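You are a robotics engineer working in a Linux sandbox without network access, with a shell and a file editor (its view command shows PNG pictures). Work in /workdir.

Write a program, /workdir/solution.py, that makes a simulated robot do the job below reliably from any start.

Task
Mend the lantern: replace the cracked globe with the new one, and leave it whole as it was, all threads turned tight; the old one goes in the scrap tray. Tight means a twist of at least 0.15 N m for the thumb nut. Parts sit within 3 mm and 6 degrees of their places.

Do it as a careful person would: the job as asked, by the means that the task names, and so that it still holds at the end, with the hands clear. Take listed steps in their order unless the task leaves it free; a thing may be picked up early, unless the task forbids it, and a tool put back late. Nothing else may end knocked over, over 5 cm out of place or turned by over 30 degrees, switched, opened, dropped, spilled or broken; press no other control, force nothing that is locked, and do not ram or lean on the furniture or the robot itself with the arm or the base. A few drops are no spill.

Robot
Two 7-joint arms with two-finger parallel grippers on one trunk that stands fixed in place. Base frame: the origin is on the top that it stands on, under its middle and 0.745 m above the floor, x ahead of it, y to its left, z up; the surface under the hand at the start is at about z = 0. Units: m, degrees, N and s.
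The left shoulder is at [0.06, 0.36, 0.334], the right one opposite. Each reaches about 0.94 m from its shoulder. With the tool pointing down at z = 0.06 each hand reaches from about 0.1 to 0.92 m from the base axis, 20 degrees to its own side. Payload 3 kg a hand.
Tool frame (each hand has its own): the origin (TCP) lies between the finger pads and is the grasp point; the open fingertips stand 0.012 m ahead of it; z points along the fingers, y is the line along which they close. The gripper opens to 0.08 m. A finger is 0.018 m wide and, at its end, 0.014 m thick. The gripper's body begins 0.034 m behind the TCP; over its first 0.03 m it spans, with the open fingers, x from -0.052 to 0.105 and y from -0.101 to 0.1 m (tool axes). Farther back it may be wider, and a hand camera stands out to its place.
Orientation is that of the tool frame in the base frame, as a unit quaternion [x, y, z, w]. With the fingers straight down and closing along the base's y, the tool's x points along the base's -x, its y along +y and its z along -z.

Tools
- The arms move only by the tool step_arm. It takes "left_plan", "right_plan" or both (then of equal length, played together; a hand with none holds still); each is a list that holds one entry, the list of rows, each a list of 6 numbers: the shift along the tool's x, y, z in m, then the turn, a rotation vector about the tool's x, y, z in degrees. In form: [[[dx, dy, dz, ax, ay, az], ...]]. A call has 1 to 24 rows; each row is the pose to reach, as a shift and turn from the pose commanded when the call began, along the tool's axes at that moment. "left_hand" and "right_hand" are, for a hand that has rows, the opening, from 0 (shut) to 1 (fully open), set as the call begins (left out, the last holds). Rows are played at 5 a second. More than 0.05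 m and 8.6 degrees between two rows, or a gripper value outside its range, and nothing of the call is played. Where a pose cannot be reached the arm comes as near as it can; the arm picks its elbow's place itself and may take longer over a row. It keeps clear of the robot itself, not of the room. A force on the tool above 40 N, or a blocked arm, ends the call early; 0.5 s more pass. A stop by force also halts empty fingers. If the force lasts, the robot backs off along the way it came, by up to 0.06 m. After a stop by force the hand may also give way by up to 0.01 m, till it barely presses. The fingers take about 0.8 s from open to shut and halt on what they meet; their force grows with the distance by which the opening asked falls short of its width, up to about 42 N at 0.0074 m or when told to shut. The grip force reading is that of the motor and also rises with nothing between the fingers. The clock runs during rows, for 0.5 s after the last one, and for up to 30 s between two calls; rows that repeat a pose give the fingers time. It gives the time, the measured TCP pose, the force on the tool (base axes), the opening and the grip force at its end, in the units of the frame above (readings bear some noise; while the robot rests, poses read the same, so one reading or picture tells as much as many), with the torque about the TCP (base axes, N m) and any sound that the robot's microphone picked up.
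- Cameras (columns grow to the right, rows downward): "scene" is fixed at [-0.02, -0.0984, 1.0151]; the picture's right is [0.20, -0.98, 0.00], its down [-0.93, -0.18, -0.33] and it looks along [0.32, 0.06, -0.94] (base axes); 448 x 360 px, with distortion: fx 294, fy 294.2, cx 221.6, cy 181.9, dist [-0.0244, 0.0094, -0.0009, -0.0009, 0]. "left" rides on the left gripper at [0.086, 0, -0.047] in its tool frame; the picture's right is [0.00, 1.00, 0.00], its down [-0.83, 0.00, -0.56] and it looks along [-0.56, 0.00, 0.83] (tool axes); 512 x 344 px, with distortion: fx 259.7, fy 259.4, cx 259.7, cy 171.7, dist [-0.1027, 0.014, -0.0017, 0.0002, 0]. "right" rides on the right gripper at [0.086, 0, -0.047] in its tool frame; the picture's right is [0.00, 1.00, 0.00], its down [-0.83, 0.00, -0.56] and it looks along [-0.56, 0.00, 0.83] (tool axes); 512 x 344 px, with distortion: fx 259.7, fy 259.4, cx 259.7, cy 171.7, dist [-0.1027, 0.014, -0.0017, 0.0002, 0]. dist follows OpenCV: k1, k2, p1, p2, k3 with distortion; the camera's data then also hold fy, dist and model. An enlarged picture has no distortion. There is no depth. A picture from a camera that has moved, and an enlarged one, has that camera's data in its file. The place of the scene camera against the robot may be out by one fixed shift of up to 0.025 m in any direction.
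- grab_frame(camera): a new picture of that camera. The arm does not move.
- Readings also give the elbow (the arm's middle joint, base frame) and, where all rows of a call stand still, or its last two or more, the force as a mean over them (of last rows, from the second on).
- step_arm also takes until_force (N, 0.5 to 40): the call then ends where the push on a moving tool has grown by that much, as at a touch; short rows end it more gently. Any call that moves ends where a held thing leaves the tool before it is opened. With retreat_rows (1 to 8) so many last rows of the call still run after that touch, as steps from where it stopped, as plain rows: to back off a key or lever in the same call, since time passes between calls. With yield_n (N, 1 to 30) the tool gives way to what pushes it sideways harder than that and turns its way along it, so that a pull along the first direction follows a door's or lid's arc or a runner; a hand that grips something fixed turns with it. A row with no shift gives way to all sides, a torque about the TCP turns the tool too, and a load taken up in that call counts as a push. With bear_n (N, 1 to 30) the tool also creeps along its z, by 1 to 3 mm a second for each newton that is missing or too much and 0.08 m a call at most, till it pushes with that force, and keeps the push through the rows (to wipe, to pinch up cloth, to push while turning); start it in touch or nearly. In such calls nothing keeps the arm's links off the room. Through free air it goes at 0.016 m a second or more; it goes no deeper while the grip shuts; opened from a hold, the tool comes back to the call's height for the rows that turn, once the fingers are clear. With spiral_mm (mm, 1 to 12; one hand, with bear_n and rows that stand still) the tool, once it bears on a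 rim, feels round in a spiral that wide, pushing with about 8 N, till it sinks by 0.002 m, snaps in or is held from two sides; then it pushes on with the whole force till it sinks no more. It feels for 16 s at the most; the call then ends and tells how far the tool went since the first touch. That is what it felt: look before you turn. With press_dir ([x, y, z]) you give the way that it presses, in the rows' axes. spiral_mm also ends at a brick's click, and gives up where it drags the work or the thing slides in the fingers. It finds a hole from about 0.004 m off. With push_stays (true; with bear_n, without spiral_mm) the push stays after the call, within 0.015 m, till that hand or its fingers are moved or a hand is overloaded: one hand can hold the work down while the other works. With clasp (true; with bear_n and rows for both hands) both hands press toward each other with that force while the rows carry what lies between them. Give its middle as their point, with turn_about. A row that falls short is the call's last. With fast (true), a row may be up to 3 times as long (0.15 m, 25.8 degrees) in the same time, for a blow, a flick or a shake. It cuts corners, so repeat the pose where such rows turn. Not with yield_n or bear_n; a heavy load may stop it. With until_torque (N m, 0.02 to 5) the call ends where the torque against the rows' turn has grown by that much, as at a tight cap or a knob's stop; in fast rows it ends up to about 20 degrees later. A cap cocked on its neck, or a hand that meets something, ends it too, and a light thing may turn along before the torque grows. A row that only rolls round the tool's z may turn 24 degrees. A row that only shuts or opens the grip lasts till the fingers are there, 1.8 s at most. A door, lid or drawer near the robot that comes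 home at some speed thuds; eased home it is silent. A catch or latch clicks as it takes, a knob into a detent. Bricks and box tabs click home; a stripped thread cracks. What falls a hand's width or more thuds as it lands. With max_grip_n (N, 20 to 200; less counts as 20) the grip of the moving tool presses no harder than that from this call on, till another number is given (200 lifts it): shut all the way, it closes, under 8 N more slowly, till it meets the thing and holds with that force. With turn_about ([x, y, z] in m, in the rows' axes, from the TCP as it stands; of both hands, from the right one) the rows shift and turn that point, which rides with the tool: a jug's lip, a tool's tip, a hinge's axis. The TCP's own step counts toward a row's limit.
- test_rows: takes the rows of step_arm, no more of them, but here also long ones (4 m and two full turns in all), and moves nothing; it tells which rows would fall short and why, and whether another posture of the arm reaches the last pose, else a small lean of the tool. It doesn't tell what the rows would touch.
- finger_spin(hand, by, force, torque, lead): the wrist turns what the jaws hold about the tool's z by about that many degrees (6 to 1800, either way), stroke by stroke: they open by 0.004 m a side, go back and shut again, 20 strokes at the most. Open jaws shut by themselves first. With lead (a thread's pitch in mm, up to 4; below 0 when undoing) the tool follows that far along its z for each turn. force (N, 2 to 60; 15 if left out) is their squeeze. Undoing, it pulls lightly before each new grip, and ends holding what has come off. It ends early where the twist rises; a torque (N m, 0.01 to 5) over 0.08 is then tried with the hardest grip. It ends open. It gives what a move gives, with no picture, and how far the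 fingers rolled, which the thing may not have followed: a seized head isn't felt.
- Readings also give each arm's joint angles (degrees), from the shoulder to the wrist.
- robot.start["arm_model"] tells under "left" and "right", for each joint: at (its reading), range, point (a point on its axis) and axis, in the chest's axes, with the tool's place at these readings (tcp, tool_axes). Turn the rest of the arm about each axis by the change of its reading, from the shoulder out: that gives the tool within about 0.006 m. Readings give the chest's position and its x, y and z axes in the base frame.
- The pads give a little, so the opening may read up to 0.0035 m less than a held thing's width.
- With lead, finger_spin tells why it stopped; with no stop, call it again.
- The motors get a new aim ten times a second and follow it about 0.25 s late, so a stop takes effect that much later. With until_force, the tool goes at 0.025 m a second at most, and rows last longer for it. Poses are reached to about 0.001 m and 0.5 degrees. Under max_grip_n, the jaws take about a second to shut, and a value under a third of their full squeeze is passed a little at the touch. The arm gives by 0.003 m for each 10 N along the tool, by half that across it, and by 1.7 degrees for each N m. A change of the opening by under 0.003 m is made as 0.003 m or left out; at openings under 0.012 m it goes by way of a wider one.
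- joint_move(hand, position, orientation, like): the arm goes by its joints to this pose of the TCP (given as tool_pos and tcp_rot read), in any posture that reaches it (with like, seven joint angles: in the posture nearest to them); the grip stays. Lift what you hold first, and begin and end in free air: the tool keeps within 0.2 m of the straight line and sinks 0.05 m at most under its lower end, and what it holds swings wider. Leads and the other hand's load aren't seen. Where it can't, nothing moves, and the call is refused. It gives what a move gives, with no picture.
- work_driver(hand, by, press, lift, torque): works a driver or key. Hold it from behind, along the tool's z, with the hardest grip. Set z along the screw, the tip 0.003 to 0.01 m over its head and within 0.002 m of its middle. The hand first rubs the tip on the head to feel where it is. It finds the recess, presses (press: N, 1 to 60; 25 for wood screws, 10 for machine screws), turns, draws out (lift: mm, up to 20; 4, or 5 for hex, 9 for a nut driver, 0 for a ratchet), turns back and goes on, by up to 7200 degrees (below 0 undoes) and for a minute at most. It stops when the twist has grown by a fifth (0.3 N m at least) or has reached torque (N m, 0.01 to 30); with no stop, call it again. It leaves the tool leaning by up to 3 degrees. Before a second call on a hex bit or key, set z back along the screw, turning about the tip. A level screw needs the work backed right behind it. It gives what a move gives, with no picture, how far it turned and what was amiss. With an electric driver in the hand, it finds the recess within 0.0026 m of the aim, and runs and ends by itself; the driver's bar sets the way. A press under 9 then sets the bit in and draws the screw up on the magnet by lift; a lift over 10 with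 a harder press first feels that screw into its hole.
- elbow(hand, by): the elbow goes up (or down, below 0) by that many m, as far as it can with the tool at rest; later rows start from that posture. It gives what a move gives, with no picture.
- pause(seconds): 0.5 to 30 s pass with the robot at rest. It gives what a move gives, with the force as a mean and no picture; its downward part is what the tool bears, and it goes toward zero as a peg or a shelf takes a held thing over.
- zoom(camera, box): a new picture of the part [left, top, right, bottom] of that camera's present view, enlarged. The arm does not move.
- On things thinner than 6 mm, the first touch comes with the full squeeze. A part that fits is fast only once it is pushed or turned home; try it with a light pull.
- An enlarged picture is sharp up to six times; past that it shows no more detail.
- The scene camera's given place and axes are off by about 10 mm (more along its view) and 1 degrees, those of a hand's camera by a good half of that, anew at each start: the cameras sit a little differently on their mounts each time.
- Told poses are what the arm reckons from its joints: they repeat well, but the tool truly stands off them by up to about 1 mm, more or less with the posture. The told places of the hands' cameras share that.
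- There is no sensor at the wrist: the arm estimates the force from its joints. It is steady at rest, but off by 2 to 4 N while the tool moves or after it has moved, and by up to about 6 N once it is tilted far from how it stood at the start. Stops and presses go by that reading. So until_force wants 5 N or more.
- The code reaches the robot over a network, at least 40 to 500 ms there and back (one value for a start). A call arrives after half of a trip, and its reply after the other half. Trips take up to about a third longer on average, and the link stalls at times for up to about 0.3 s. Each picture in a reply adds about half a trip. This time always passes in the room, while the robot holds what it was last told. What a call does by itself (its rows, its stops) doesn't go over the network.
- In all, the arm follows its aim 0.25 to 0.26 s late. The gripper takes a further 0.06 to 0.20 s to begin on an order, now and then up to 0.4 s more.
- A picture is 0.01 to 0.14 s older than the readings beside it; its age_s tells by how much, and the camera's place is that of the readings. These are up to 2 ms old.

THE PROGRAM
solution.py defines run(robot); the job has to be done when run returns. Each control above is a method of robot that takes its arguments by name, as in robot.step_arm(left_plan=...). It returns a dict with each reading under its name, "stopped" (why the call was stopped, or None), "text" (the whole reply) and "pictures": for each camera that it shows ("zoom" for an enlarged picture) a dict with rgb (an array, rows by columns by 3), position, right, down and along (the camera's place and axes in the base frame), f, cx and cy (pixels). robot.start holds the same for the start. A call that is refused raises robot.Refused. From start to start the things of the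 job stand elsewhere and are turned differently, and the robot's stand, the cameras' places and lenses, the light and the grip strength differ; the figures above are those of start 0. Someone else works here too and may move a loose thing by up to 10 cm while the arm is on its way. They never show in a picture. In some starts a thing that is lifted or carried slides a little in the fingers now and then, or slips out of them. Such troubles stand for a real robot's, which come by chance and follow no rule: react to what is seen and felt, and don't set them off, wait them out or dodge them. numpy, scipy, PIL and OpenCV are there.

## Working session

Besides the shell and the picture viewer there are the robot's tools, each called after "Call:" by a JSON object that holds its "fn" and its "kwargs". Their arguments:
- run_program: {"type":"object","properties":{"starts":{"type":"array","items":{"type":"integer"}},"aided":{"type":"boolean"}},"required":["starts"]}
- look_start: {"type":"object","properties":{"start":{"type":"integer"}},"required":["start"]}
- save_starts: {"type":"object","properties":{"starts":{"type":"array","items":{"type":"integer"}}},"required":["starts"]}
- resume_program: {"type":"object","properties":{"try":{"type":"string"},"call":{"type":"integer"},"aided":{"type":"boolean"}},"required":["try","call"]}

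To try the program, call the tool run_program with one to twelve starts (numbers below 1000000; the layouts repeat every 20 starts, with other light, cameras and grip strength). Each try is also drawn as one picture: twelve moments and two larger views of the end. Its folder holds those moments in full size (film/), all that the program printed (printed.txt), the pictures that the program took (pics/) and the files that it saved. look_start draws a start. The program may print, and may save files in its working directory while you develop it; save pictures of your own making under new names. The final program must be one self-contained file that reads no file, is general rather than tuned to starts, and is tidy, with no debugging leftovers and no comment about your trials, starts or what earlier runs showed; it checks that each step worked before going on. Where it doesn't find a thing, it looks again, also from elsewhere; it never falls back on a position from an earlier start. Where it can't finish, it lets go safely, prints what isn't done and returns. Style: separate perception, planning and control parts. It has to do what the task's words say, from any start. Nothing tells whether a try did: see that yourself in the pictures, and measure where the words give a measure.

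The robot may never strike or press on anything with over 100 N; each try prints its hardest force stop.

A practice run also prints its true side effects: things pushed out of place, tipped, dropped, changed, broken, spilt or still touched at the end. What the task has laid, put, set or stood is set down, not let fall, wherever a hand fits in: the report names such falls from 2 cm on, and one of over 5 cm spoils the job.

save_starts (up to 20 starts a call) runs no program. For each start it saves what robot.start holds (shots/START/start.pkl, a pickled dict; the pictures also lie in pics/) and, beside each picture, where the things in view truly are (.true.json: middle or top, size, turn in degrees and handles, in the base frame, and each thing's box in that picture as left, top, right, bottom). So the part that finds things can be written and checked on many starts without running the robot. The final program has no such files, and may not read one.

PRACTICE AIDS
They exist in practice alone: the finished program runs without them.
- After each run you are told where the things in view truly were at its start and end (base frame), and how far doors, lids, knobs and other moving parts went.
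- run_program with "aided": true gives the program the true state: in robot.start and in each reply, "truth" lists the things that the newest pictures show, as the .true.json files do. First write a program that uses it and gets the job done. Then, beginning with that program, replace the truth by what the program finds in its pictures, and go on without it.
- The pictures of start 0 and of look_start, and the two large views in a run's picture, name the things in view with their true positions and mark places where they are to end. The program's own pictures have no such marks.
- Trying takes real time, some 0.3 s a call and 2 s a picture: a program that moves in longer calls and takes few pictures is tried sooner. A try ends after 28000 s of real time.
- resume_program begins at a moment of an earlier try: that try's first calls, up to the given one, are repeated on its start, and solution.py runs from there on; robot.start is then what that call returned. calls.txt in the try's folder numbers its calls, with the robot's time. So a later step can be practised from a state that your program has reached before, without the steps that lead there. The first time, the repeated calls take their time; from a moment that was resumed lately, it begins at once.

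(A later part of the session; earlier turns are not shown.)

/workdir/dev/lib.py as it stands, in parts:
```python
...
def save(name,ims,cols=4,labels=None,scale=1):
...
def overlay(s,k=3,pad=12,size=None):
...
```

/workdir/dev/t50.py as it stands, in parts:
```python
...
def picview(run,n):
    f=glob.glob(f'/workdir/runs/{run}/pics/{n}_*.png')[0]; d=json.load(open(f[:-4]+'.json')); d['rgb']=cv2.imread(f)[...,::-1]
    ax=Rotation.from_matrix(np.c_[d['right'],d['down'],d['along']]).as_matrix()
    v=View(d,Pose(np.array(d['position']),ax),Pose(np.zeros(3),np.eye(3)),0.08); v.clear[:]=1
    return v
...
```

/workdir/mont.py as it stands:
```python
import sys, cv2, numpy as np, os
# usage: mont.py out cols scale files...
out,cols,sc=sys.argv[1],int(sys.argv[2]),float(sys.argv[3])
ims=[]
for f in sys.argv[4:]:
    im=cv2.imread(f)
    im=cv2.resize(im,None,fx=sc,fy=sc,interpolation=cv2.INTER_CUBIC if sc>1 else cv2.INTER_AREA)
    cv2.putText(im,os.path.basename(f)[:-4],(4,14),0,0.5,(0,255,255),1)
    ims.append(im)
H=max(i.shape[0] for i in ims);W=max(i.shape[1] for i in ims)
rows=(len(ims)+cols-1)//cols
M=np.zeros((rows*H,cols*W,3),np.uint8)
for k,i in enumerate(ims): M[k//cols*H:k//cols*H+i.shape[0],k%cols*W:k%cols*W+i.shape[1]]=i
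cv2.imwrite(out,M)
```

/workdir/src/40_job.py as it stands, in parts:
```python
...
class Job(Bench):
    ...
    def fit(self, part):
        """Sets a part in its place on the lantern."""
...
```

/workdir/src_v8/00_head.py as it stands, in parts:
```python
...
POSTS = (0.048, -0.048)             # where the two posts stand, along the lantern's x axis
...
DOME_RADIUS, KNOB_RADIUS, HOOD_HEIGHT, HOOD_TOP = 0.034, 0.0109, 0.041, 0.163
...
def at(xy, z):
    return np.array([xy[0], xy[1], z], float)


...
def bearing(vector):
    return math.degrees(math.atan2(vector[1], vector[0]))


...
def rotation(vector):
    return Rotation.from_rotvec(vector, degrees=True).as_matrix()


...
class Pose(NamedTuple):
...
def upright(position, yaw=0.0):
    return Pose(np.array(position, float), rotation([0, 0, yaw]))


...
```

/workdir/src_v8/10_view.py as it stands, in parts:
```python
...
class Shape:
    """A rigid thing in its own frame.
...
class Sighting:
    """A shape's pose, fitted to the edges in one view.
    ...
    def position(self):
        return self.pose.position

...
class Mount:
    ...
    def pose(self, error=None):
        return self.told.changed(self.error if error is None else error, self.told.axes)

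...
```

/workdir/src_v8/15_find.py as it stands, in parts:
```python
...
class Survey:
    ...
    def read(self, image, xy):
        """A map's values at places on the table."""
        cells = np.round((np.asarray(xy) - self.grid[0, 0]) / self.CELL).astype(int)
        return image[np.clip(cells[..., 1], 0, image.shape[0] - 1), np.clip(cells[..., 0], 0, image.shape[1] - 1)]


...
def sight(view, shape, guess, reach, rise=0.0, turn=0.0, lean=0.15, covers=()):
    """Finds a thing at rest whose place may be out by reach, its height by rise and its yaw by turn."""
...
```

```bash
cd /workdir; cat build.sh final.sh; ls runs/054_start451/pics | tail -60
```

```text
#!/bin/bash
# build.sh [extra files]: development build with debug hooks
cat src/*.py dev/debug.py "$@" > solution.py && python3 -m py_compile solution.py && echo built
#!/bin/bash
# final.sh: tidy build without debug hooks
python3 - <<'P'
import glob,re
parts=[''.join(l for l in open(f) if not l.rstrip().endswith('# DEBUG')).strip('\n') for f in sorted(glob.glob('src/*.py'))]
open('solution.py','w').write('\n\n\n'.join(parts)+'\n')
P
python3 -m py_compile solution.py && python3 dev/lint.py solution.py; grep -n "DBG\|debug\|log(\"\|show(\|truth\|open(" solution.py; wc -l solution.py; awk 'length>135' solution.py | wc -l
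379_zoom.json
379_zoom.png
384_zoom.json
384_zoom.png
387_left.json
387_left.png
389_left.json
389_left.png
391_left.json
391_left.png
394_zoom.json
394_zoom.png
399_zoom.json
399_zoom.png
401_left.json
401_left.png
403_left.json
403_left.png
405_left.json
405_left.png
409_zoom.json
409_zoom.png
414_zoom.json
414_zoom.png
416_left.json
416_left.png
418_left.json
418_left.png
420_left.json
420_left.png
425_zoom.json
425_zoom.png
428_left.json
428_left.png
430_left.json
430_left.png
432_left.json
432_left.png
435_zoom.json
435_zoom.png
440_zoom.json
440_zoom.png
442_left.json
442_left.png
444_left.json
444_left.png
446_left.json
446_left.png
449_zoom.json
449_zoom.png
455_zoom.json
455_zoom.png
457_left.json
457_left.png
459_left.json
459_left.png
461_left.json
461_left.png
464_zoom.json
464_zoom.png
```

```bash
cd /workdir && cat dev/lib.py dev/debug.py && python3 mont.py my/m2.png 3 1.0 runs/054_start451/pics/{324,333,338,370,379,394}_zoom.png; ls runs/054_start451/pics | head -200 | tr '\n' ' ' | tail -c 1500
```

```text
# offline helpers: exec sources, load saved views
import glob,pickle,sys,os
import numpy as np, cv2
exec(''.join(open(f).read() for f in sorted(glob.glob('/workdir/src/*.py'))),globals())
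np.set_printoptions(precision=4, suppress=True, linewidth=200)
def log(*a): pass
SC=[]
def debug_scores(x): SC.append(np.round(x,2))
def load(run,tag=None):
    out=[]
    with open(f'/workdir/runs/{run}/views.pkl','rb') as f:
        try:
            while True:
                v=pickle.load(f)
                if tag is None or v['tag'].startswith(tag): out.append(v)
        except EOFError: pass
    return out
def mkview(v,mount=None):
    pic=dict(v['pic']); pic['rgb']=cv2.imdecode(pic['rgb'],1)
    return View(pic,Pose(*v['pose']),Pose(*(mount or v['mount'])),v['gap'])
def save(name,ims,cols=4,labels=None,scale=1):
    ims=[np.clip(i,0,255).astype(np.uint8) for i in ims]; ims=[np.dstack([i]*3) if i.ndim==2 else i for i in ims]
    ims=[cv2.resize(i,None,fx=scale,fy=scale,interpolation=cv2.INTER_AREA) for i in ims]
    h=max(i.shape[0] for i in ims); w=max(i.shape[1] for i in ims); rows=-(-len(ims)//cols)
    out=np.zeros((rows*h,cols*w,3),np.uint8)
    for k,i in enumerate(ims):
        i=np.ascontiguousarray(i)
        if labels: cv2.putText(i,str(labels[k]),(3,13),0,0.45,(255,255,0),1)
        out[k//cols*h:k//cols*h+i.shape[0],k%cols*w:k%cols*w+i.shape[1]]=i
    cv2.imwrite(name,out[...,::-1])
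def things(vs):
    T={}
    for v in vs:
        for o in v['truth'] or []:
            if 'centre' in o: T[o['name']]=o
    return T
def draw(im,view,pts,col=(255,0,255)):
    for p in view.project(np.asarray(pts).reshape(-1,3)):
        if 0<=p[0]<im.shape[1] and 0<=p[1]<im.shape[0]: im[int(p[1]+.5)%im.shape[0],int(p[0]+.5)%im.shape[1]]=col

def overlay(s,k=3,pad=12,size=None):
    w=s.view; pts,_=s.outline(s.pose); px=w.project(s.pose.carry(pts)); px=px[w.holds(px)]
    lo=np.maximum(px.min(0)-pad,0).astype(int); hi=np.minimum(px.max(0)+pad,[w.width,w.height]).astype(int)
    if size: k=min(size[0]/(hi-lo)[0],size[1]/(hi-lo)[1])
    im=np.ascontiguousarray(np.clip(cv2.resize(w.rgb[lo[1]:hi[1],lo[0]:hi[0]],None,fx=k,fy=k,interpolation=cv2.INTER_CUBIC),0,255).astype(np.uint8))
    f=lambda p:tuple(np.round((p-lo+0.5)*k-0.5).astype(int).tolist())
    for p in px: cv2.circle(im,f(p),1,(255,0,0),-1)
    if len(getattr(s,'points',[])):
        q=w.project(s.pose.carry(s.points))
        for p,e in zip(q,s.errors(s.pose)):
            if abs(e)<0.7: cv2.circle(im,f(p),1,(0,255,255),-1)
    return im

import pickle, time, os, copy
np.set_printoptions(precision=4, suppress=True, linewidth=220)
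DBG = dict(views=0, quiet=True, tag='', first=0, t0=time.time())
def log(*a):
    with open('log.txt','a') as f: print(*a,file=f)
def debug_move(arm, stop):
    r = arm.reply
    extra = {k: v for k, v in r.items() if k not in ('text', 'truth', 'pictures', 'clock','stopped') and not k.startswith(('left_', 'right_', 'chest', 'head pan', 'right joints', 'left joints','stopped in','stops so far')) and v is not None}
    if DBG['quiet'] and not stop and not extra: return
    p, R = arm.pose
    log(f"  ~[{r['clock']:.1f}] {arm.name[0]} {p} yaw {arm.yaw:.0f} err {np.round((p-arm.aim)*1000,1)} F {arm.reading('ft_force')} Tz {arm.reading('ft_torque')[2]} gap {arm.gap} q7 {arm.reading('joint angles')[6]} {str(stop or '')[:110]} {extra or ''}")
def debug_view(arm, picture):
    DBG['views'] += 1
    pic = dict(picture); pic['rgb'] = cv2.imencode('.png', np.asarray(picture['rgb']))[1]
    with open('views.pkl', 'ab') as f:
        pickle.dump(dict(n=DBG['views'], tag=DBG['tag'], hand=arm.name, pic=pic, pose=tuple(arm.pose), mount=tuple(arm.mount.pose()), gap=arm.gap, clock=arm.reply['clock'], truth=arm.reply.get('truth'), wood=arm.wood), f)
def debug_sight(name,s,arm,held=None):
    log(f"  #{DBG['views']} [{arm.reply['clock']:.0f}] {name} sup {s.support:.2f} {np.round(s.position*1000,1)} yaw {s.pose.yaw:.1f} tilt {s.pose.tilt:.1f}", '' if held is None else f"in hand {np.round(held.position*1000,1)} pitch {math.degrees(math.atan2(held.axes[0,2],-held.axes[2,2])):.1f} gap {arm.gap}")
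def truth(arm, *names):
    return [o for o in arm.reply.get('truth', []) if (o['name'] in names or not names) and 'centre' in o]
def show(arm, *names):
    if 'truth' in arm.reply: log('   truth', ' | '.join(f"{o['name'][:3]+o['name'][-5:]} {o.get('centre')} {o.get('yaw')} t{o.get('tilt')}" for o in truth(arm, *(names or ('thumb nut','lantern base','lantern hood','new globe','cracked globe')))))
def debug_scores(x): log('   scores',np.round(x,2))
def debug_resume(robot):
    return resumed(robot) if 'resumed' in globals() else None
def debug_step(job,index,name):
    if index<DBG['first']: return True
    if index>=DBG.get('last',99): return True
    if job.arm:
        log('STEP',index,name,job.arm.reply['clock'],'real',round(time.time()-DBG['t0'])); show(job.arm)
        pickle.dump(dict(index=index,arm=job.arms.index(job.arm),clock=job.arm.reply['clock'],
            arms=[dict({k:getattr(a,k) for k in('aim','aim_axes','yaw','pitch','wood')},told=tuple(a.mount.told),error=a.mount.error,proven=a.mount.proven,held=job.parts.index(a.held) if a.held else None) for a in job.arms],
            parts=[dict(rise=p.rise,yaw=p.yaw,pose=p.pose and tuple(p.pose),in_hand=p.in_hand and tuple(p.in_hand),on=p in job.lantern.parts) for p in job.parts],
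            idle_turn=job.idle_turn,lantern=tuple(job.lantern.pose),scrap=job.scrap,even=np.uint8(np.minimum(job.table.even/0.002,255)),stand=np.uint8(np.minimum(job.table.stand/0.002,100))),open(f'cp_{index}.pkl','wb'))
n 166_left.png 170_zoom.json 170_zoom.png 181_left.json 181_left.png 189_left.json 189_left.png 192_zoom.json 192_zoom.png 195_left.json 195_left.png 200_zoom.json 200_zoom.png 204_zoom.json 204_zoom.png 207_zoom.json 207_zoom.png 212_zoom.json 212_zoom.png 215_zoom.json 215_zoom.png 218_zoom.json 218_zoom.png 221_zoom.json 221_zoom.png 225_zoom.json 225_zoom.png 228_zoom.json 228_zoom.png 232_left.json 232_left.png 236_zoom.json 236_zoom.png 240_zoom.json 240_zoom.png 243_zoom.json 243_zoom.png 246_zoom.json 246_zoom.png 250_zoom.json 250_zoom.png 254_zoom.json 254_zoom.png 258_zoom.json 258_zoom.png 262_zoom.json 262_zoom.png 265_zoom.json 265_zoom.png 269_left.json 269_left.png 272_zoom.json 272_zoom.png 276_zoom.json 276_zoom.png 282_zoom.json 282_zoom.png 285_zoom.json 285_zoom.png 292_zoom.json 292_zoom.png 297_zoom.json 297_zoom.png 301_zoom.json 301_zoom.png 305_zoom.json 305_zoom.png 308_zoom.json 308_zoom.png 312_left.json 312_left.png 315_zoom.json 315_zoom.png 319_zoom.json 319_zoom.png 321_left.json 321_left.png 325_zoom.json 325_zoom.png 336_left.json 336_left.png 342_left.json 342_left.png 346_zoom.json 346_zoom.png 349_left.json 349_left.png 353_zoom.json 353_zoom.png 370_zoom.json 370_zoom.png 372_left.json 372_left.png 374_left.json 374_left.png 376_left.json 376_left.png 379_zoom.json 379_zoom.png 384_zoom.json 384_zoom.png 387_left.json 387_left.png 389_left.json 389_left.png 391_left.json 391_left.png 394_zoom.json 394_zoom.png 399_zoom.json 399_zoom.png [ WARN:0@0.006] global loadsave.cpp:275 findDecoder imread_('runs/054_start451/pics/324_zoom.png'):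 can't open/read file: check file path/integrity
Traceback (most recent call last):
  File "/workdir/mont.py", line 7, in <module>
    im=cv2.resize(im,None,fx=sc,fy=sc,interpolation=cv2.INTER_CUBIC if sc>1 else cv2.INTER_AREA)
cv2.error: OpenCV(4.12.0) /io/opencv/modules/imgproc/src/resize.cpp:4208: error: (-215:Assertion failed) !ssize.empty() in function 'resize'
```

```bash
cd /workdir && python3 mont.py my/m2.png 3 1.0 runs/054_start451/pics/{353,370,379,394,409,425}_zoom.png; ls runs/054_start451/pics/*_zoom.png | wc -l
```

```text
79
```

View /workdir/my/m2.png

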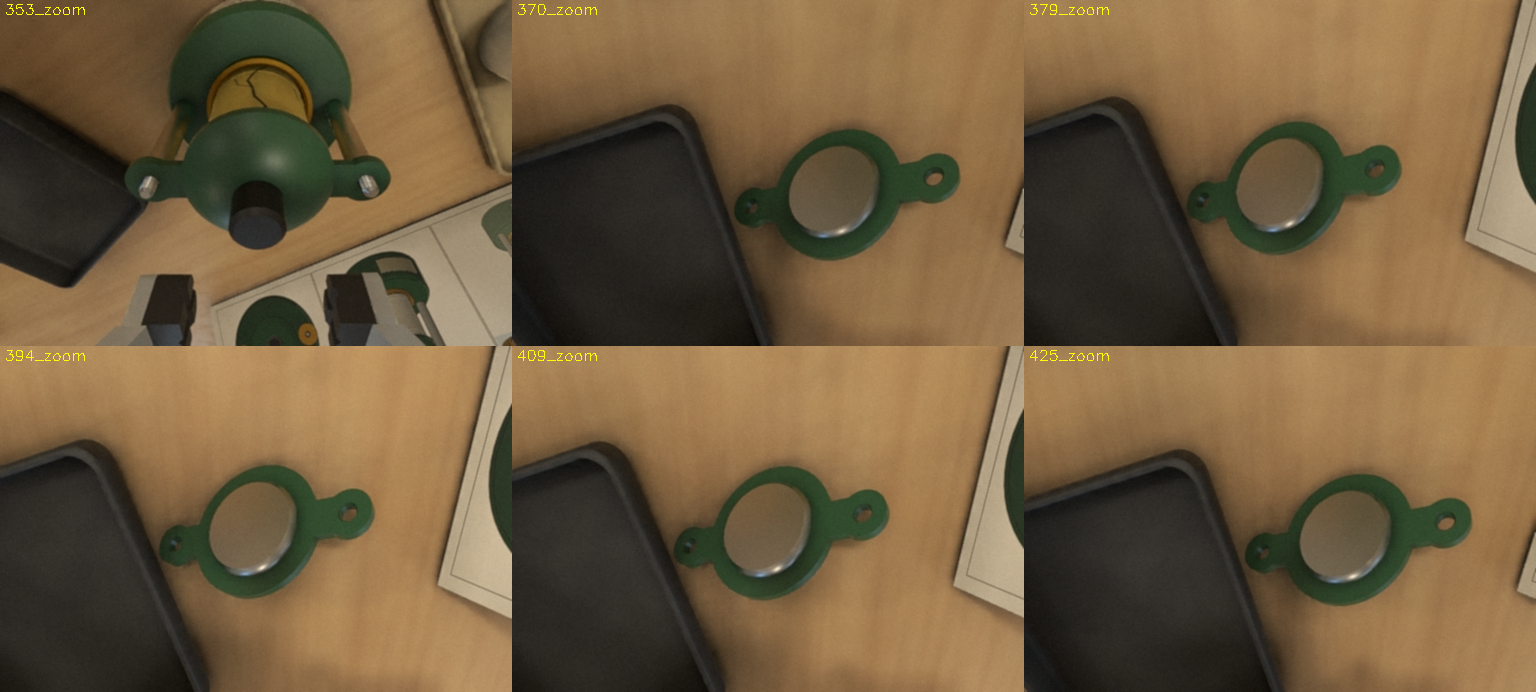

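```bash
cd /workdir && for d in runs/0[2-5]*_start*; do f=$d/printed.txt; [ -f $f ] && grep -q "slipped" $f && echo "$d: $(grep -o 'the [a-z ]* slipped' $f | sed 's/the //;s/ slipped//' | tr '\n' ',') -> $(tail -1 $f | cut -c1-50)"; done; ls -d runs/0{28,39,40,50,53,54}_start* | wc -l
```

```text
runs/024_start105: thumb nut, -> Not done: put on the hood; screw on the first nut;
runs/024_start132: hood, -> The lantern is mended.
runs/027_start131: cracked globe,hood, -> The lantern is mended.
runs/039_start303: new globe, -> The lantern is mended.
runs/039_start304: thumb nut, -> The lantern is mended.
runs/039_start307: thumb nut, -> The lantern is mended.
runs/039_start308: cracked globe, -> Not done: put the cracked globe in the scrap tray;
runs/039_start312: cracked globe, -> The lantern is mended.
runs/040_start408: thumb nut, -> The lantern is mended.
runs/040_start411: hood, -> The lantern is mended.
runs/040_start417: thumb nut, -> The lantern is mended.
runs/042_start406: thumb nut, -> Not done: screw on the first nut; screw on the sec
runs/047_start12: new globe, -> Trouble: the new globe slipped out of the fingers
runs/050_start420: hood, -> The lantern is mended.
runs/050_start424: thumb nut,thumb nut, -> Not done: screw on the second nut; tighten the sec
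runs/050_start426: thumb nut, -> The lantern is mended.
runs/050_start428: cracked globe,cracked globe, -> The lantern is mended.
runs/050_start430: hood,thumb nut, -> The lantern is mended.
runs/051_start424: thumb nut, -> AttributeError: 'NoneType' object has no attribute
runs/053_start434: cracked globe,cracked globe, -> The lantern is mended.
runs/053_start440: hood, -> The lantern is mended.
runs/054_start451: hood, -> Not done: take off the hood; put the cracked globe
runs/054_start452: hood, -> The lantern is mended.
72
```

```bash
cd /workdir && cat > dev/t52.py <<'E'
__name__='lib'
exec(open('/workdir/dev/t50.py').read())
def under(rp,zp):
    return Shape(rings=[(x,0,0.011,o-130,o+130) for x,o in zip(POSTS,(0,180))]+[(x,0,0.0036) for x in POSTS]+[(0,0,DOME_RADIUS,f,f+140) for f in (20,200)]+[(0,zp,rp)],
        bodies=[(0,[(0,rp),(zp,rp)])],spacing=0.0015)
def find(v,S,xy,rise=0.006):
    fs=[]
    for roll in (-22,-11,0,11,22):
        g=Pose(at(xy,0.028),rotation([0,55,0])@rotation([0,0,90+roll]))
        fs.append(sight(v,S,g,0.025,rise,180,3.0))
    return sorted(fs,key=lambda s:-s.support)
for rp,zp in ((0.022,0.005),(0.023,0.004),(0.024,0.004),(0.0235,0.005)):
    S=under(rp,zp); ims=[];lab=[]
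    for n in (370,379,394):
        v=picview('054_start451',n); t=time.time()
        fs=find(v,S,(0.372,-0.1)); p=fs[0].pose
        print(rp,zp,n,round(time.time()-t,1),p.position,'ear z',round(p.axes[2,0],2),[(round(s.support,2),round(bearing(s.pose.axes[:,2])),round(s.pose.tilt)) for s in fs[:6]],flush=True)
        ims.append(overlay(fs[0],size=(440,330)));lab.append(f'{n} {fs[0].support:.2f}')
    if rp==0.023: save('/workdir/my/m1.png',ims,3,lab)
E
python3 dev/t52.py
```

```text
0.022 0.005 370 25.7 [ 0.3675 -0.0893  0.0262] ear z -0.37 [(0.75, 126, 52), (0.47, 122, 53), (0.47, 121, 53), (0.45, 122, 53), (0.44, 122, 53)]
0.022 0.005 379 26.5 [ 0.3677 -0.0893  0.0261] ear z -0.37 [(0.8, 126, 52), (0.58, 127, 52), (0.45, 122, 53), (0.4, 119, 53), (0.39, 122, 54)]
0.022 0.005 394 24.6 [ 0.3678 -0.0889  0.0268] ear z 0.33 [(0.61, 127, 52), (0.44, 122, 53), (0.39, 121, 53), (0.36, 123, 54), (0.35, 119, 54)]
0.023 0.004 370 25.6 [ 0.3681 -0.0888  0.0264] ear z -0.34 [(0.53, 124, 52), (0.48, 123, 52), (0.47, 123, 53), (0.45, 120, 52), (0.45, 123, 52)]
0.023 0.004 379 26.1 [ 0.3681 -0.0893  0.0254] ear z -0.34 [(0.51, 124, 51), (0.51, 121, 52), (0.44, 122, 53), (0.41, 124, 53), (0.4, 120, 52)]
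0.023 0.004 394 25.3 [ 0.3684 -0.0889  0.0254] ear z -0.33 [(0.49, 123, 52), (0.49, 121, 51), (0.39, 122, 53), (0.38, 129, 52), (0.32, 105, 54)]
0.024 0.004 370 25.4 [ 0.3673 -0.0889  0.0274] ear z 0.08 [(0.41, 126, 52), (0.39, 122, 51), (0.33, 109, 53), (0.33, 130, 53), (0.33, 118, 52)]
0.024 0.004 379 25.6 [ 0.368  -0.0898  0.0249] ear z -0.36 [(0.57, 125, 52), (0.36, 135, 53), (0.34, 135, 53), (0.3, 130, 53), (0.3, 68, 53)]
0.024 0.004 394 26.4 [ 0.3687 -0.0909  0.0191] ear z -0.31 [(0.47, 122, 51), (0.35, 112, 53), (0.34, 106, 53), (0.33, 65, 54), (0.32, 119, 54)]
0.0235 0.005 370 26.9 [ 0.369  -0.0906  0.0222] ear z -0.32 [(0.46, 121, 52), (0.37, 124, 52), (0.34, 124, 52), (0.34, 113, 52), (0.31, 122, 52)]
0.0235 0.005 379 27.6 [ 0.3687 -0.0907  0.0219] ear z -0.3 [(0.41, 120, 52), (0.36, 104, 55), (0.35, 112, 53), (0.34, 126, 52), (0.33, 130, 55)]
0.0235 0.005 394 26.1 [ 0.369  -0.0922  0.0195] ear z -0.15 [(0.41, 113, 51), (0.41, 122, 51), (0.34, 133, 55), (0.32, 121, 53), (0.31, 104, 55)]
```

View /workdir/my/m1.png

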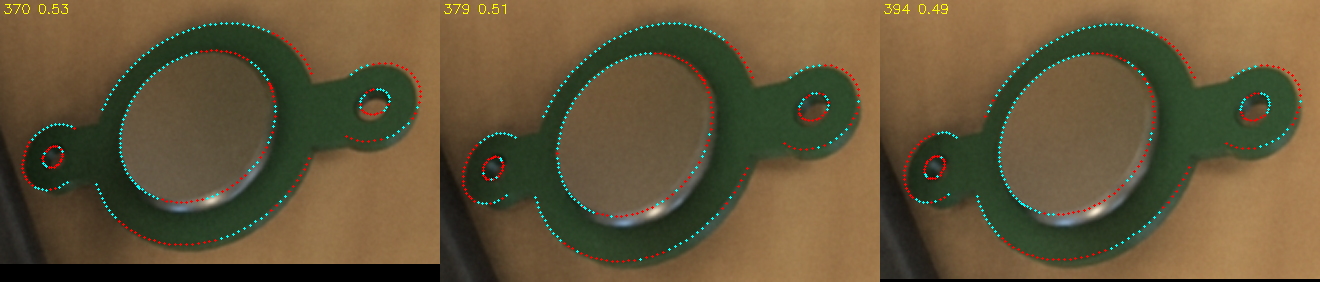

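```bash
cd /workdir && diff -rq src src_v8; grep -n "DEBUG" src/40_job.py | head -60; grep -n "def see_lying" -A16 src/40_job.py; grep -n "def tip_over" -A26 src/40_job.py; grep -n "def sight_lying" -A10 src/15_find.py; cat dev/ed.py; grep -n "step_arm\|zoom\|grab" runs/054_start451/calls.txt | sed -n 270,300p
```

```text
90:            DBG["tag"] = "survey"  # DEBUG
120:                DBG["tag"] = "calibrate"  # DEBUG
126:                log("calibrate", round(found.support, 2), arm.mount.error, guess.position, guess.yaw, misfit)  # DEBUG
138:        debug_sight("lantern", found, self.arm)  # DEBUG
149:        DBG["tag"] = "find"  # DEBUG
155:        debug_sight("lantern?", found, arm)  # DEBUG
175:        DBG["tag"] = "overview"  # DEBUG
190:        DBG["tag"] = "part"  # DEBUG
193:        debug_sight(part.name, found, self.arm)  # DEBUG
228:        DBG["tag"] = "lying"  # DEBUG
233:        debug_sight("lying", found, self.arm); log(middle, bearing(found.pose.axes[:, 2]), share_of(view, self.arm.wood, part.material, middle, kind.height / 4)); show(self.arm, part.name)  # DEBUG
261:        debug_sight("held " + part.name, found, self.arm, view.carrier.inverse() @ found.pose)  # DEBUG
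316:        if kind is NUT and part in self.lantern.parts and DBG.get("alarms"): before = before + UP * DBG["alarms"].pop(0)  # DEBUG
319:            log("pull", part.name, arm.force - before, arm.gap)  # DEBUG
336:                log("lying grip", arm.name, position, yaw, pitch, room)  # DEBUG
362:        show(arm, "thumb nut")  # DEBUG
367:        log("tipped", nut.pose.position, nut.kind is NUT, nut.lying); show(arm, "thumb nut")  # DEBUG
377:            DBG["tag"] = "down"  # DEBUG
379:            log("down", part.name, bears, round(over * 1000, 1), arm.force)  # DEBUG
403:            DBG["tag"] = "spot"  # DEBUG
407:            log("spot", xy, yaw, share)  # DEBUG
483:        log("grip", part.name, xy, grip)  # DEBUG
499:        log("hand over", taken, taker.gap, taker.force, (taker.pose.inverse() @ pose).position); show(taker, "thumb nut")  # DEBUG
542:        DBG["tag"] = "nut"  # DEBUG
549:        rise = miss + nut.rise  # DEBUG
551:        log("nut", self.nuts.index(nut), round(found.support, 2), found.position, "rise", round(rise * 1000, 2), round(nut.rise * 1000, 2), "tool", np.round(self.arm.pose.inverse().carry(found.position) * 1000, 1), "yaw", round(self.arm.yaw), self.arm.force, self.arm.reply["clock"])  # DEBUG
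580:        before = arm.pose.position  # DEBUG
582:        log("      stroke", round(turn), "off", np.round((before - top) * 1000, 1), "shift", np.round(shift * 1000, 1), "moved", np.round((arm.pose.position - before) * 1000, 1), arm.force, arm.gap)  # DEBUG
636:        DBG["tag"] = "along"  # DEBUG
638:        log("      along", round(found.support, 2), round(wrap(pose.yaw - found.pose.yaw), 1), round(found.pose.tilt, 1))  # DEBUG
665:            log("      firm", round(twists[-1], 2), "turned 0", arm.force, arm.pose.position, arm.gap); show(arm, "thumb nut", "lantern base")  # DEBUG
669:        log("release", "idle", round(idle, 2))  # DEBUG
680:            log("twist", swing, nut.twist, nut.rise); show(self.arm, "thumb nut", "lantern base")  # DEBUG
745:            DBG["tag"] = "lineup"  # DEBUG
825:            log("TROUBLE", trouble, job.arm.reply["clock"], "" if isinstance(trouble, Trouble) else __import__("traceback").format_exc()); show(job.arm)  # DEBUG
832:    job = debug_resume(robot) or job  # DEBUG
835:        if debug_step(job, index, name): continue  # DEBUG
226:    def see_lying(self, part, xy):
227-        """A close look for a round part that lies on its side. Returns whether it was found."""
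228-        DBG["tag"] = "lying"  # DEBUG
229-        kind = part.kind
230-        view = self.arm.look(circle(at(xy, kind.radius), kind.height / 2 + 0.035))
231-        found = sight_lying(view, kind, xy)
232-        middle = found.pose.carry(-UP * kind.height / 2)
233-        debug_sight("lying", found, self.arm); log(middle, bearing(found.pose.axes[:, 2]), share_of(view, self.arm.wood, part.material, middle, kind.height / 4)); show(self.arm, part.name)  # DEBUG
234-        if not found.good or (share_of(view, self.arm.wood, part.material, middle, kind.height / 4) or 0) < 0.6:
235-            return False
236-        part.pose, part.lying = upright(middle + UP * kind.radius), found.pose
237-        return True
238-
239-    def likely_places(self, part, survey):
240-        radius = min(part.kind.radius, DOME_RADIUS)
241-        others, last = self.obstacles(part), (part.pose or self.lantern.pose).position[:2]
242-        places = [xy for xy in survey.blobs(part.material, 0.6 * part.kind.height, radius)
347:    def tip_over(self, nut):
348-        """Pushes a nut that stands on its rim with the inside of a finger, so that it comes to rest on its boss."""
349-        arm, top = self.arm, nut.pose.position
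350-        yaws = usable_yaws(arm, top, bearing(nut.lying.axes[:, 2]) + 90, 180)
351-        yaws = [yaw for _, yaw in self.table.grips(arm, NUT, top, yaws, 0.0, self.obstacles(nut)) if self.gets_to(top, yaw)]
352-        if not yaws:
353-            raise Trouble("there is no room to tip the nut over")
354-        arm.travel(at(top, CLEAR), yaws[0], 0.0, CLEAR, opening=NUT.opening)
355-        arm.lower(top + UP * 0.05)
356-        if not self.see_lying(nut, top[:2]):
357-            raise Trouble("the thumb nut is not where it just was")
358-        face, way = nut.lying.position, -nut.lying.axes[:, 2]
359-        start = face + way * (NUT.opening / 2 - 0.005) + UP * (NUT_RADIUS / 2 + FINGERTIP)
360-        arm.centre_on(at(start, arm.aim[2]), tolerance=0.002)
361-        arm.lower(start)
362-        show(arm, "thumb nut")  # DEBUG
363-        arm.go(arm.goal(start + way * 0.017 + UP * 0.004), step=0.002)
364-        arm.rise(CLEAR)
365-        nut.pose, nut.yaw = upright(at(face + way * (NUT_WHEEL + NUT_RADIUS), NUT_HEIGHT)), None
366-        self.find_part(nut)
367-        log("tipped", nut.pose.position, nut.kind is NUT, nut.lying); show(arm, "thumb nut")  # DEBUG
368-        if nut.lying:
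369-            raise Trouble("the thumb nut still stands on its rim")
370-
371-    def bring_down(self, top, yaw, tolerance):
372-        """Lowers the held part, which hangs just above its place, till it rests with its top at a position."""
373-        arm, part = self.arm, self.arm.held
161:def sight_lying(view, kind, xy):
162-    """Finds a globe or a nut that lies on its side near xy, whichever way it points."""
163-    shape, period = (GLOBE_SHAPE, 180) if kind is GLOBE else (NUT_SIDE, 360)
164-    end = Pose(np.array([kind.height / 2, 0, 0]), rotation([0, 90, 0]))
165-    guesses = [upright(at(xy, kind.radius + TRAY_FLOOR / 2), yaw) @ end for yaw in range(0, period, 20)]
166-    return max((sight(view, shape, guess, 0.025, 0.001, 10, 0.5) for guess in guesses), key=lambda sighting: sighting.support)
167-
168-
169-def sight_held(view, part):
170-    """Finds a part between the fingers; it may have slid, turned, and swung about the line along which they close."""
171-    spin = 0 if part.kind.round else 1
def edit(p,*pairs):
    s=open(p).read()
    for a,b in pairs:
        if isinstance(a,tuple):
            i=s.index(a[0]); j=s.index(a[1],i) if a[1] else len(s); s=s[:i]+b+s[j:]
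        else:
            assert s.count(a)==1,(p,a,s.count(a)); s=s.replace(a,b)
    open(p,'w').write(s)
281:281 485.6 s step_arm
282:282 485.9 s zoom
283:283 487.4 s step_arm
284:284 490.8 s step_arm
285:285 493.2 s step_arm
286:286 494.6 s step_arm
287:287 495.7 s step_arm
288:288 496.9 s step_arm
289:289 497.9 s step_arm
291:291 502.8 s step_arm
292:292 503.0 s grab_frame
293:293 504.5 s step_arm
294:294 510.0 s step_arm
295:295 515.6 s step_arm
296:296 521.0 s step_arm
297:297 526.0 s step_arm
298:298 526.2 s grab_frame
299:299 528.6 s step_arm
300:300 529.9 s step_arm
301:301 530.2 s zoom
302:302 532.1 s step_arm
303:303 535.1 s step_arm
304:304 535.4 s grab_frame
306:306 537.4 s step_arm
307:307 538.5 s step_arm
308:308 538.8 s zoom
309:309 540.8 s step_arm
310:310 541.9 s step_arm
311:311 543.1 s step_arm
312:312 546.9 s step_arm
313:313 549.1 s step_arm
```

```bash
cd /workdir && cat > dev/t53.py <<'E'
__name__='lib'
exec(open('/workdir/dev/t50.py').read())
def under(rp,zp,extra):
    return Shape(rings=[(x,0,0.011,o-130,o+130) for x,o in zip(POSTS,(0,180))]+[(x,0,0.0036) for x in POSTS]+[(0,0,DOME_RADIUS,f,f+140) for f in (20,200)]+[(0,zp,rp)]+[(0,0,rp)]*extra,
        bodies=[(0,[(0,rp),(zp,rp)])],spacing=0.0015)
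for rp,zp,ex in ((0.021,0.005,0),(0.0215,0.005,0),(0.022,0.005,0),(0.0215,0.005,1),(0.022,0.005,1),(0.022,0.0045,1)):
    S=under(rp,zp,ex); out=[]
    for n in (370,379,394,409,425):
        v=picview('054_start451',n)
        g=upright((0.3677,-0.0893,0.0262),126)@Pose(np.zeros(3),rotation([0,52,0])@rotation([0,0,90-27]))
        s=Sighting(v,S,g,(0.003,0.003,0.003,3,3,3)).fit().fit()
        out.append((round(s.support,2),round(s.pose.tilt,1),round(s.position[2],4),round(math.degrees(math.atan2(s.pose.axes[2,0],s.pose.axes[2,1])))))
    print(rp,zp,ex,out)
E
python3 dev/t53.py
```

```text
0.021 0.005 0 [(0.5, 51.3, np.float64(0.0254), -28), (0.56, 51.2, np.float64(0.0253), -28), (0.54, 51.1, np.float64(0.025), -28), (0.51, 51.2, np.float64(0.0252), -28), (0.52, 51.2, np.float64(0.0253), -28)]
0.0215 0.005 0 [(0.52, 51.3, np.float64(0.026), -29), (0.61, 51.2, np.float64(0.0256), -28), (0.6, 51.1, np.float64(0.0252), -28), (0.56, 51.1, np.float64(0.0253), -28), (0.54, 51.2, np.float64(0.0255), -29)]
0.022 0.005 0 [(0.74, 51.5, np.float64(0.0259), -29), (0.79, 51.5, np.float64(0.0261), -29), (0.8, 51.4, np.float64(0.0259), -29), (0.8, 51.6, np.float64(0.0259), -29), (0.75, 51.6, np.float64(0.026), -29)]
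0.0215 0.005 1 [(0.49, 51.3, np.float64(0.0263), -29), (0.54, 51.3, np.float64(0.0256), -28), (0.54, 51.1, np.float64(0.0252), -28), (0.54, 51.2, np.float64(0.0253), -28), (0.52, 51.2, np.float64(0.0259), -29)]
0.022 0.005 1 [(0.69, 51.5, np.float64(0.0259), -29), (0.72, 51.6, np.float64(0.0261), -29), (0.73, 51.4, np.float64(0.0258), -29), (0.72, 51.5, np.float64(0.0259), -29), (0.69, 51.6, np.float64(0.026), -29)]
0.022 0.0045 1 [(0.62, 51.7, np.float64(0.026), -29), (0.62, 51.6, np.float64(0.0262), -29), (0.62, 51.5, np.float64(0.0259), -28), (0.61, 51.7, np.float64(0.0261), -29), (0.62, 51.7, np.float64(0.026), -29)]
```

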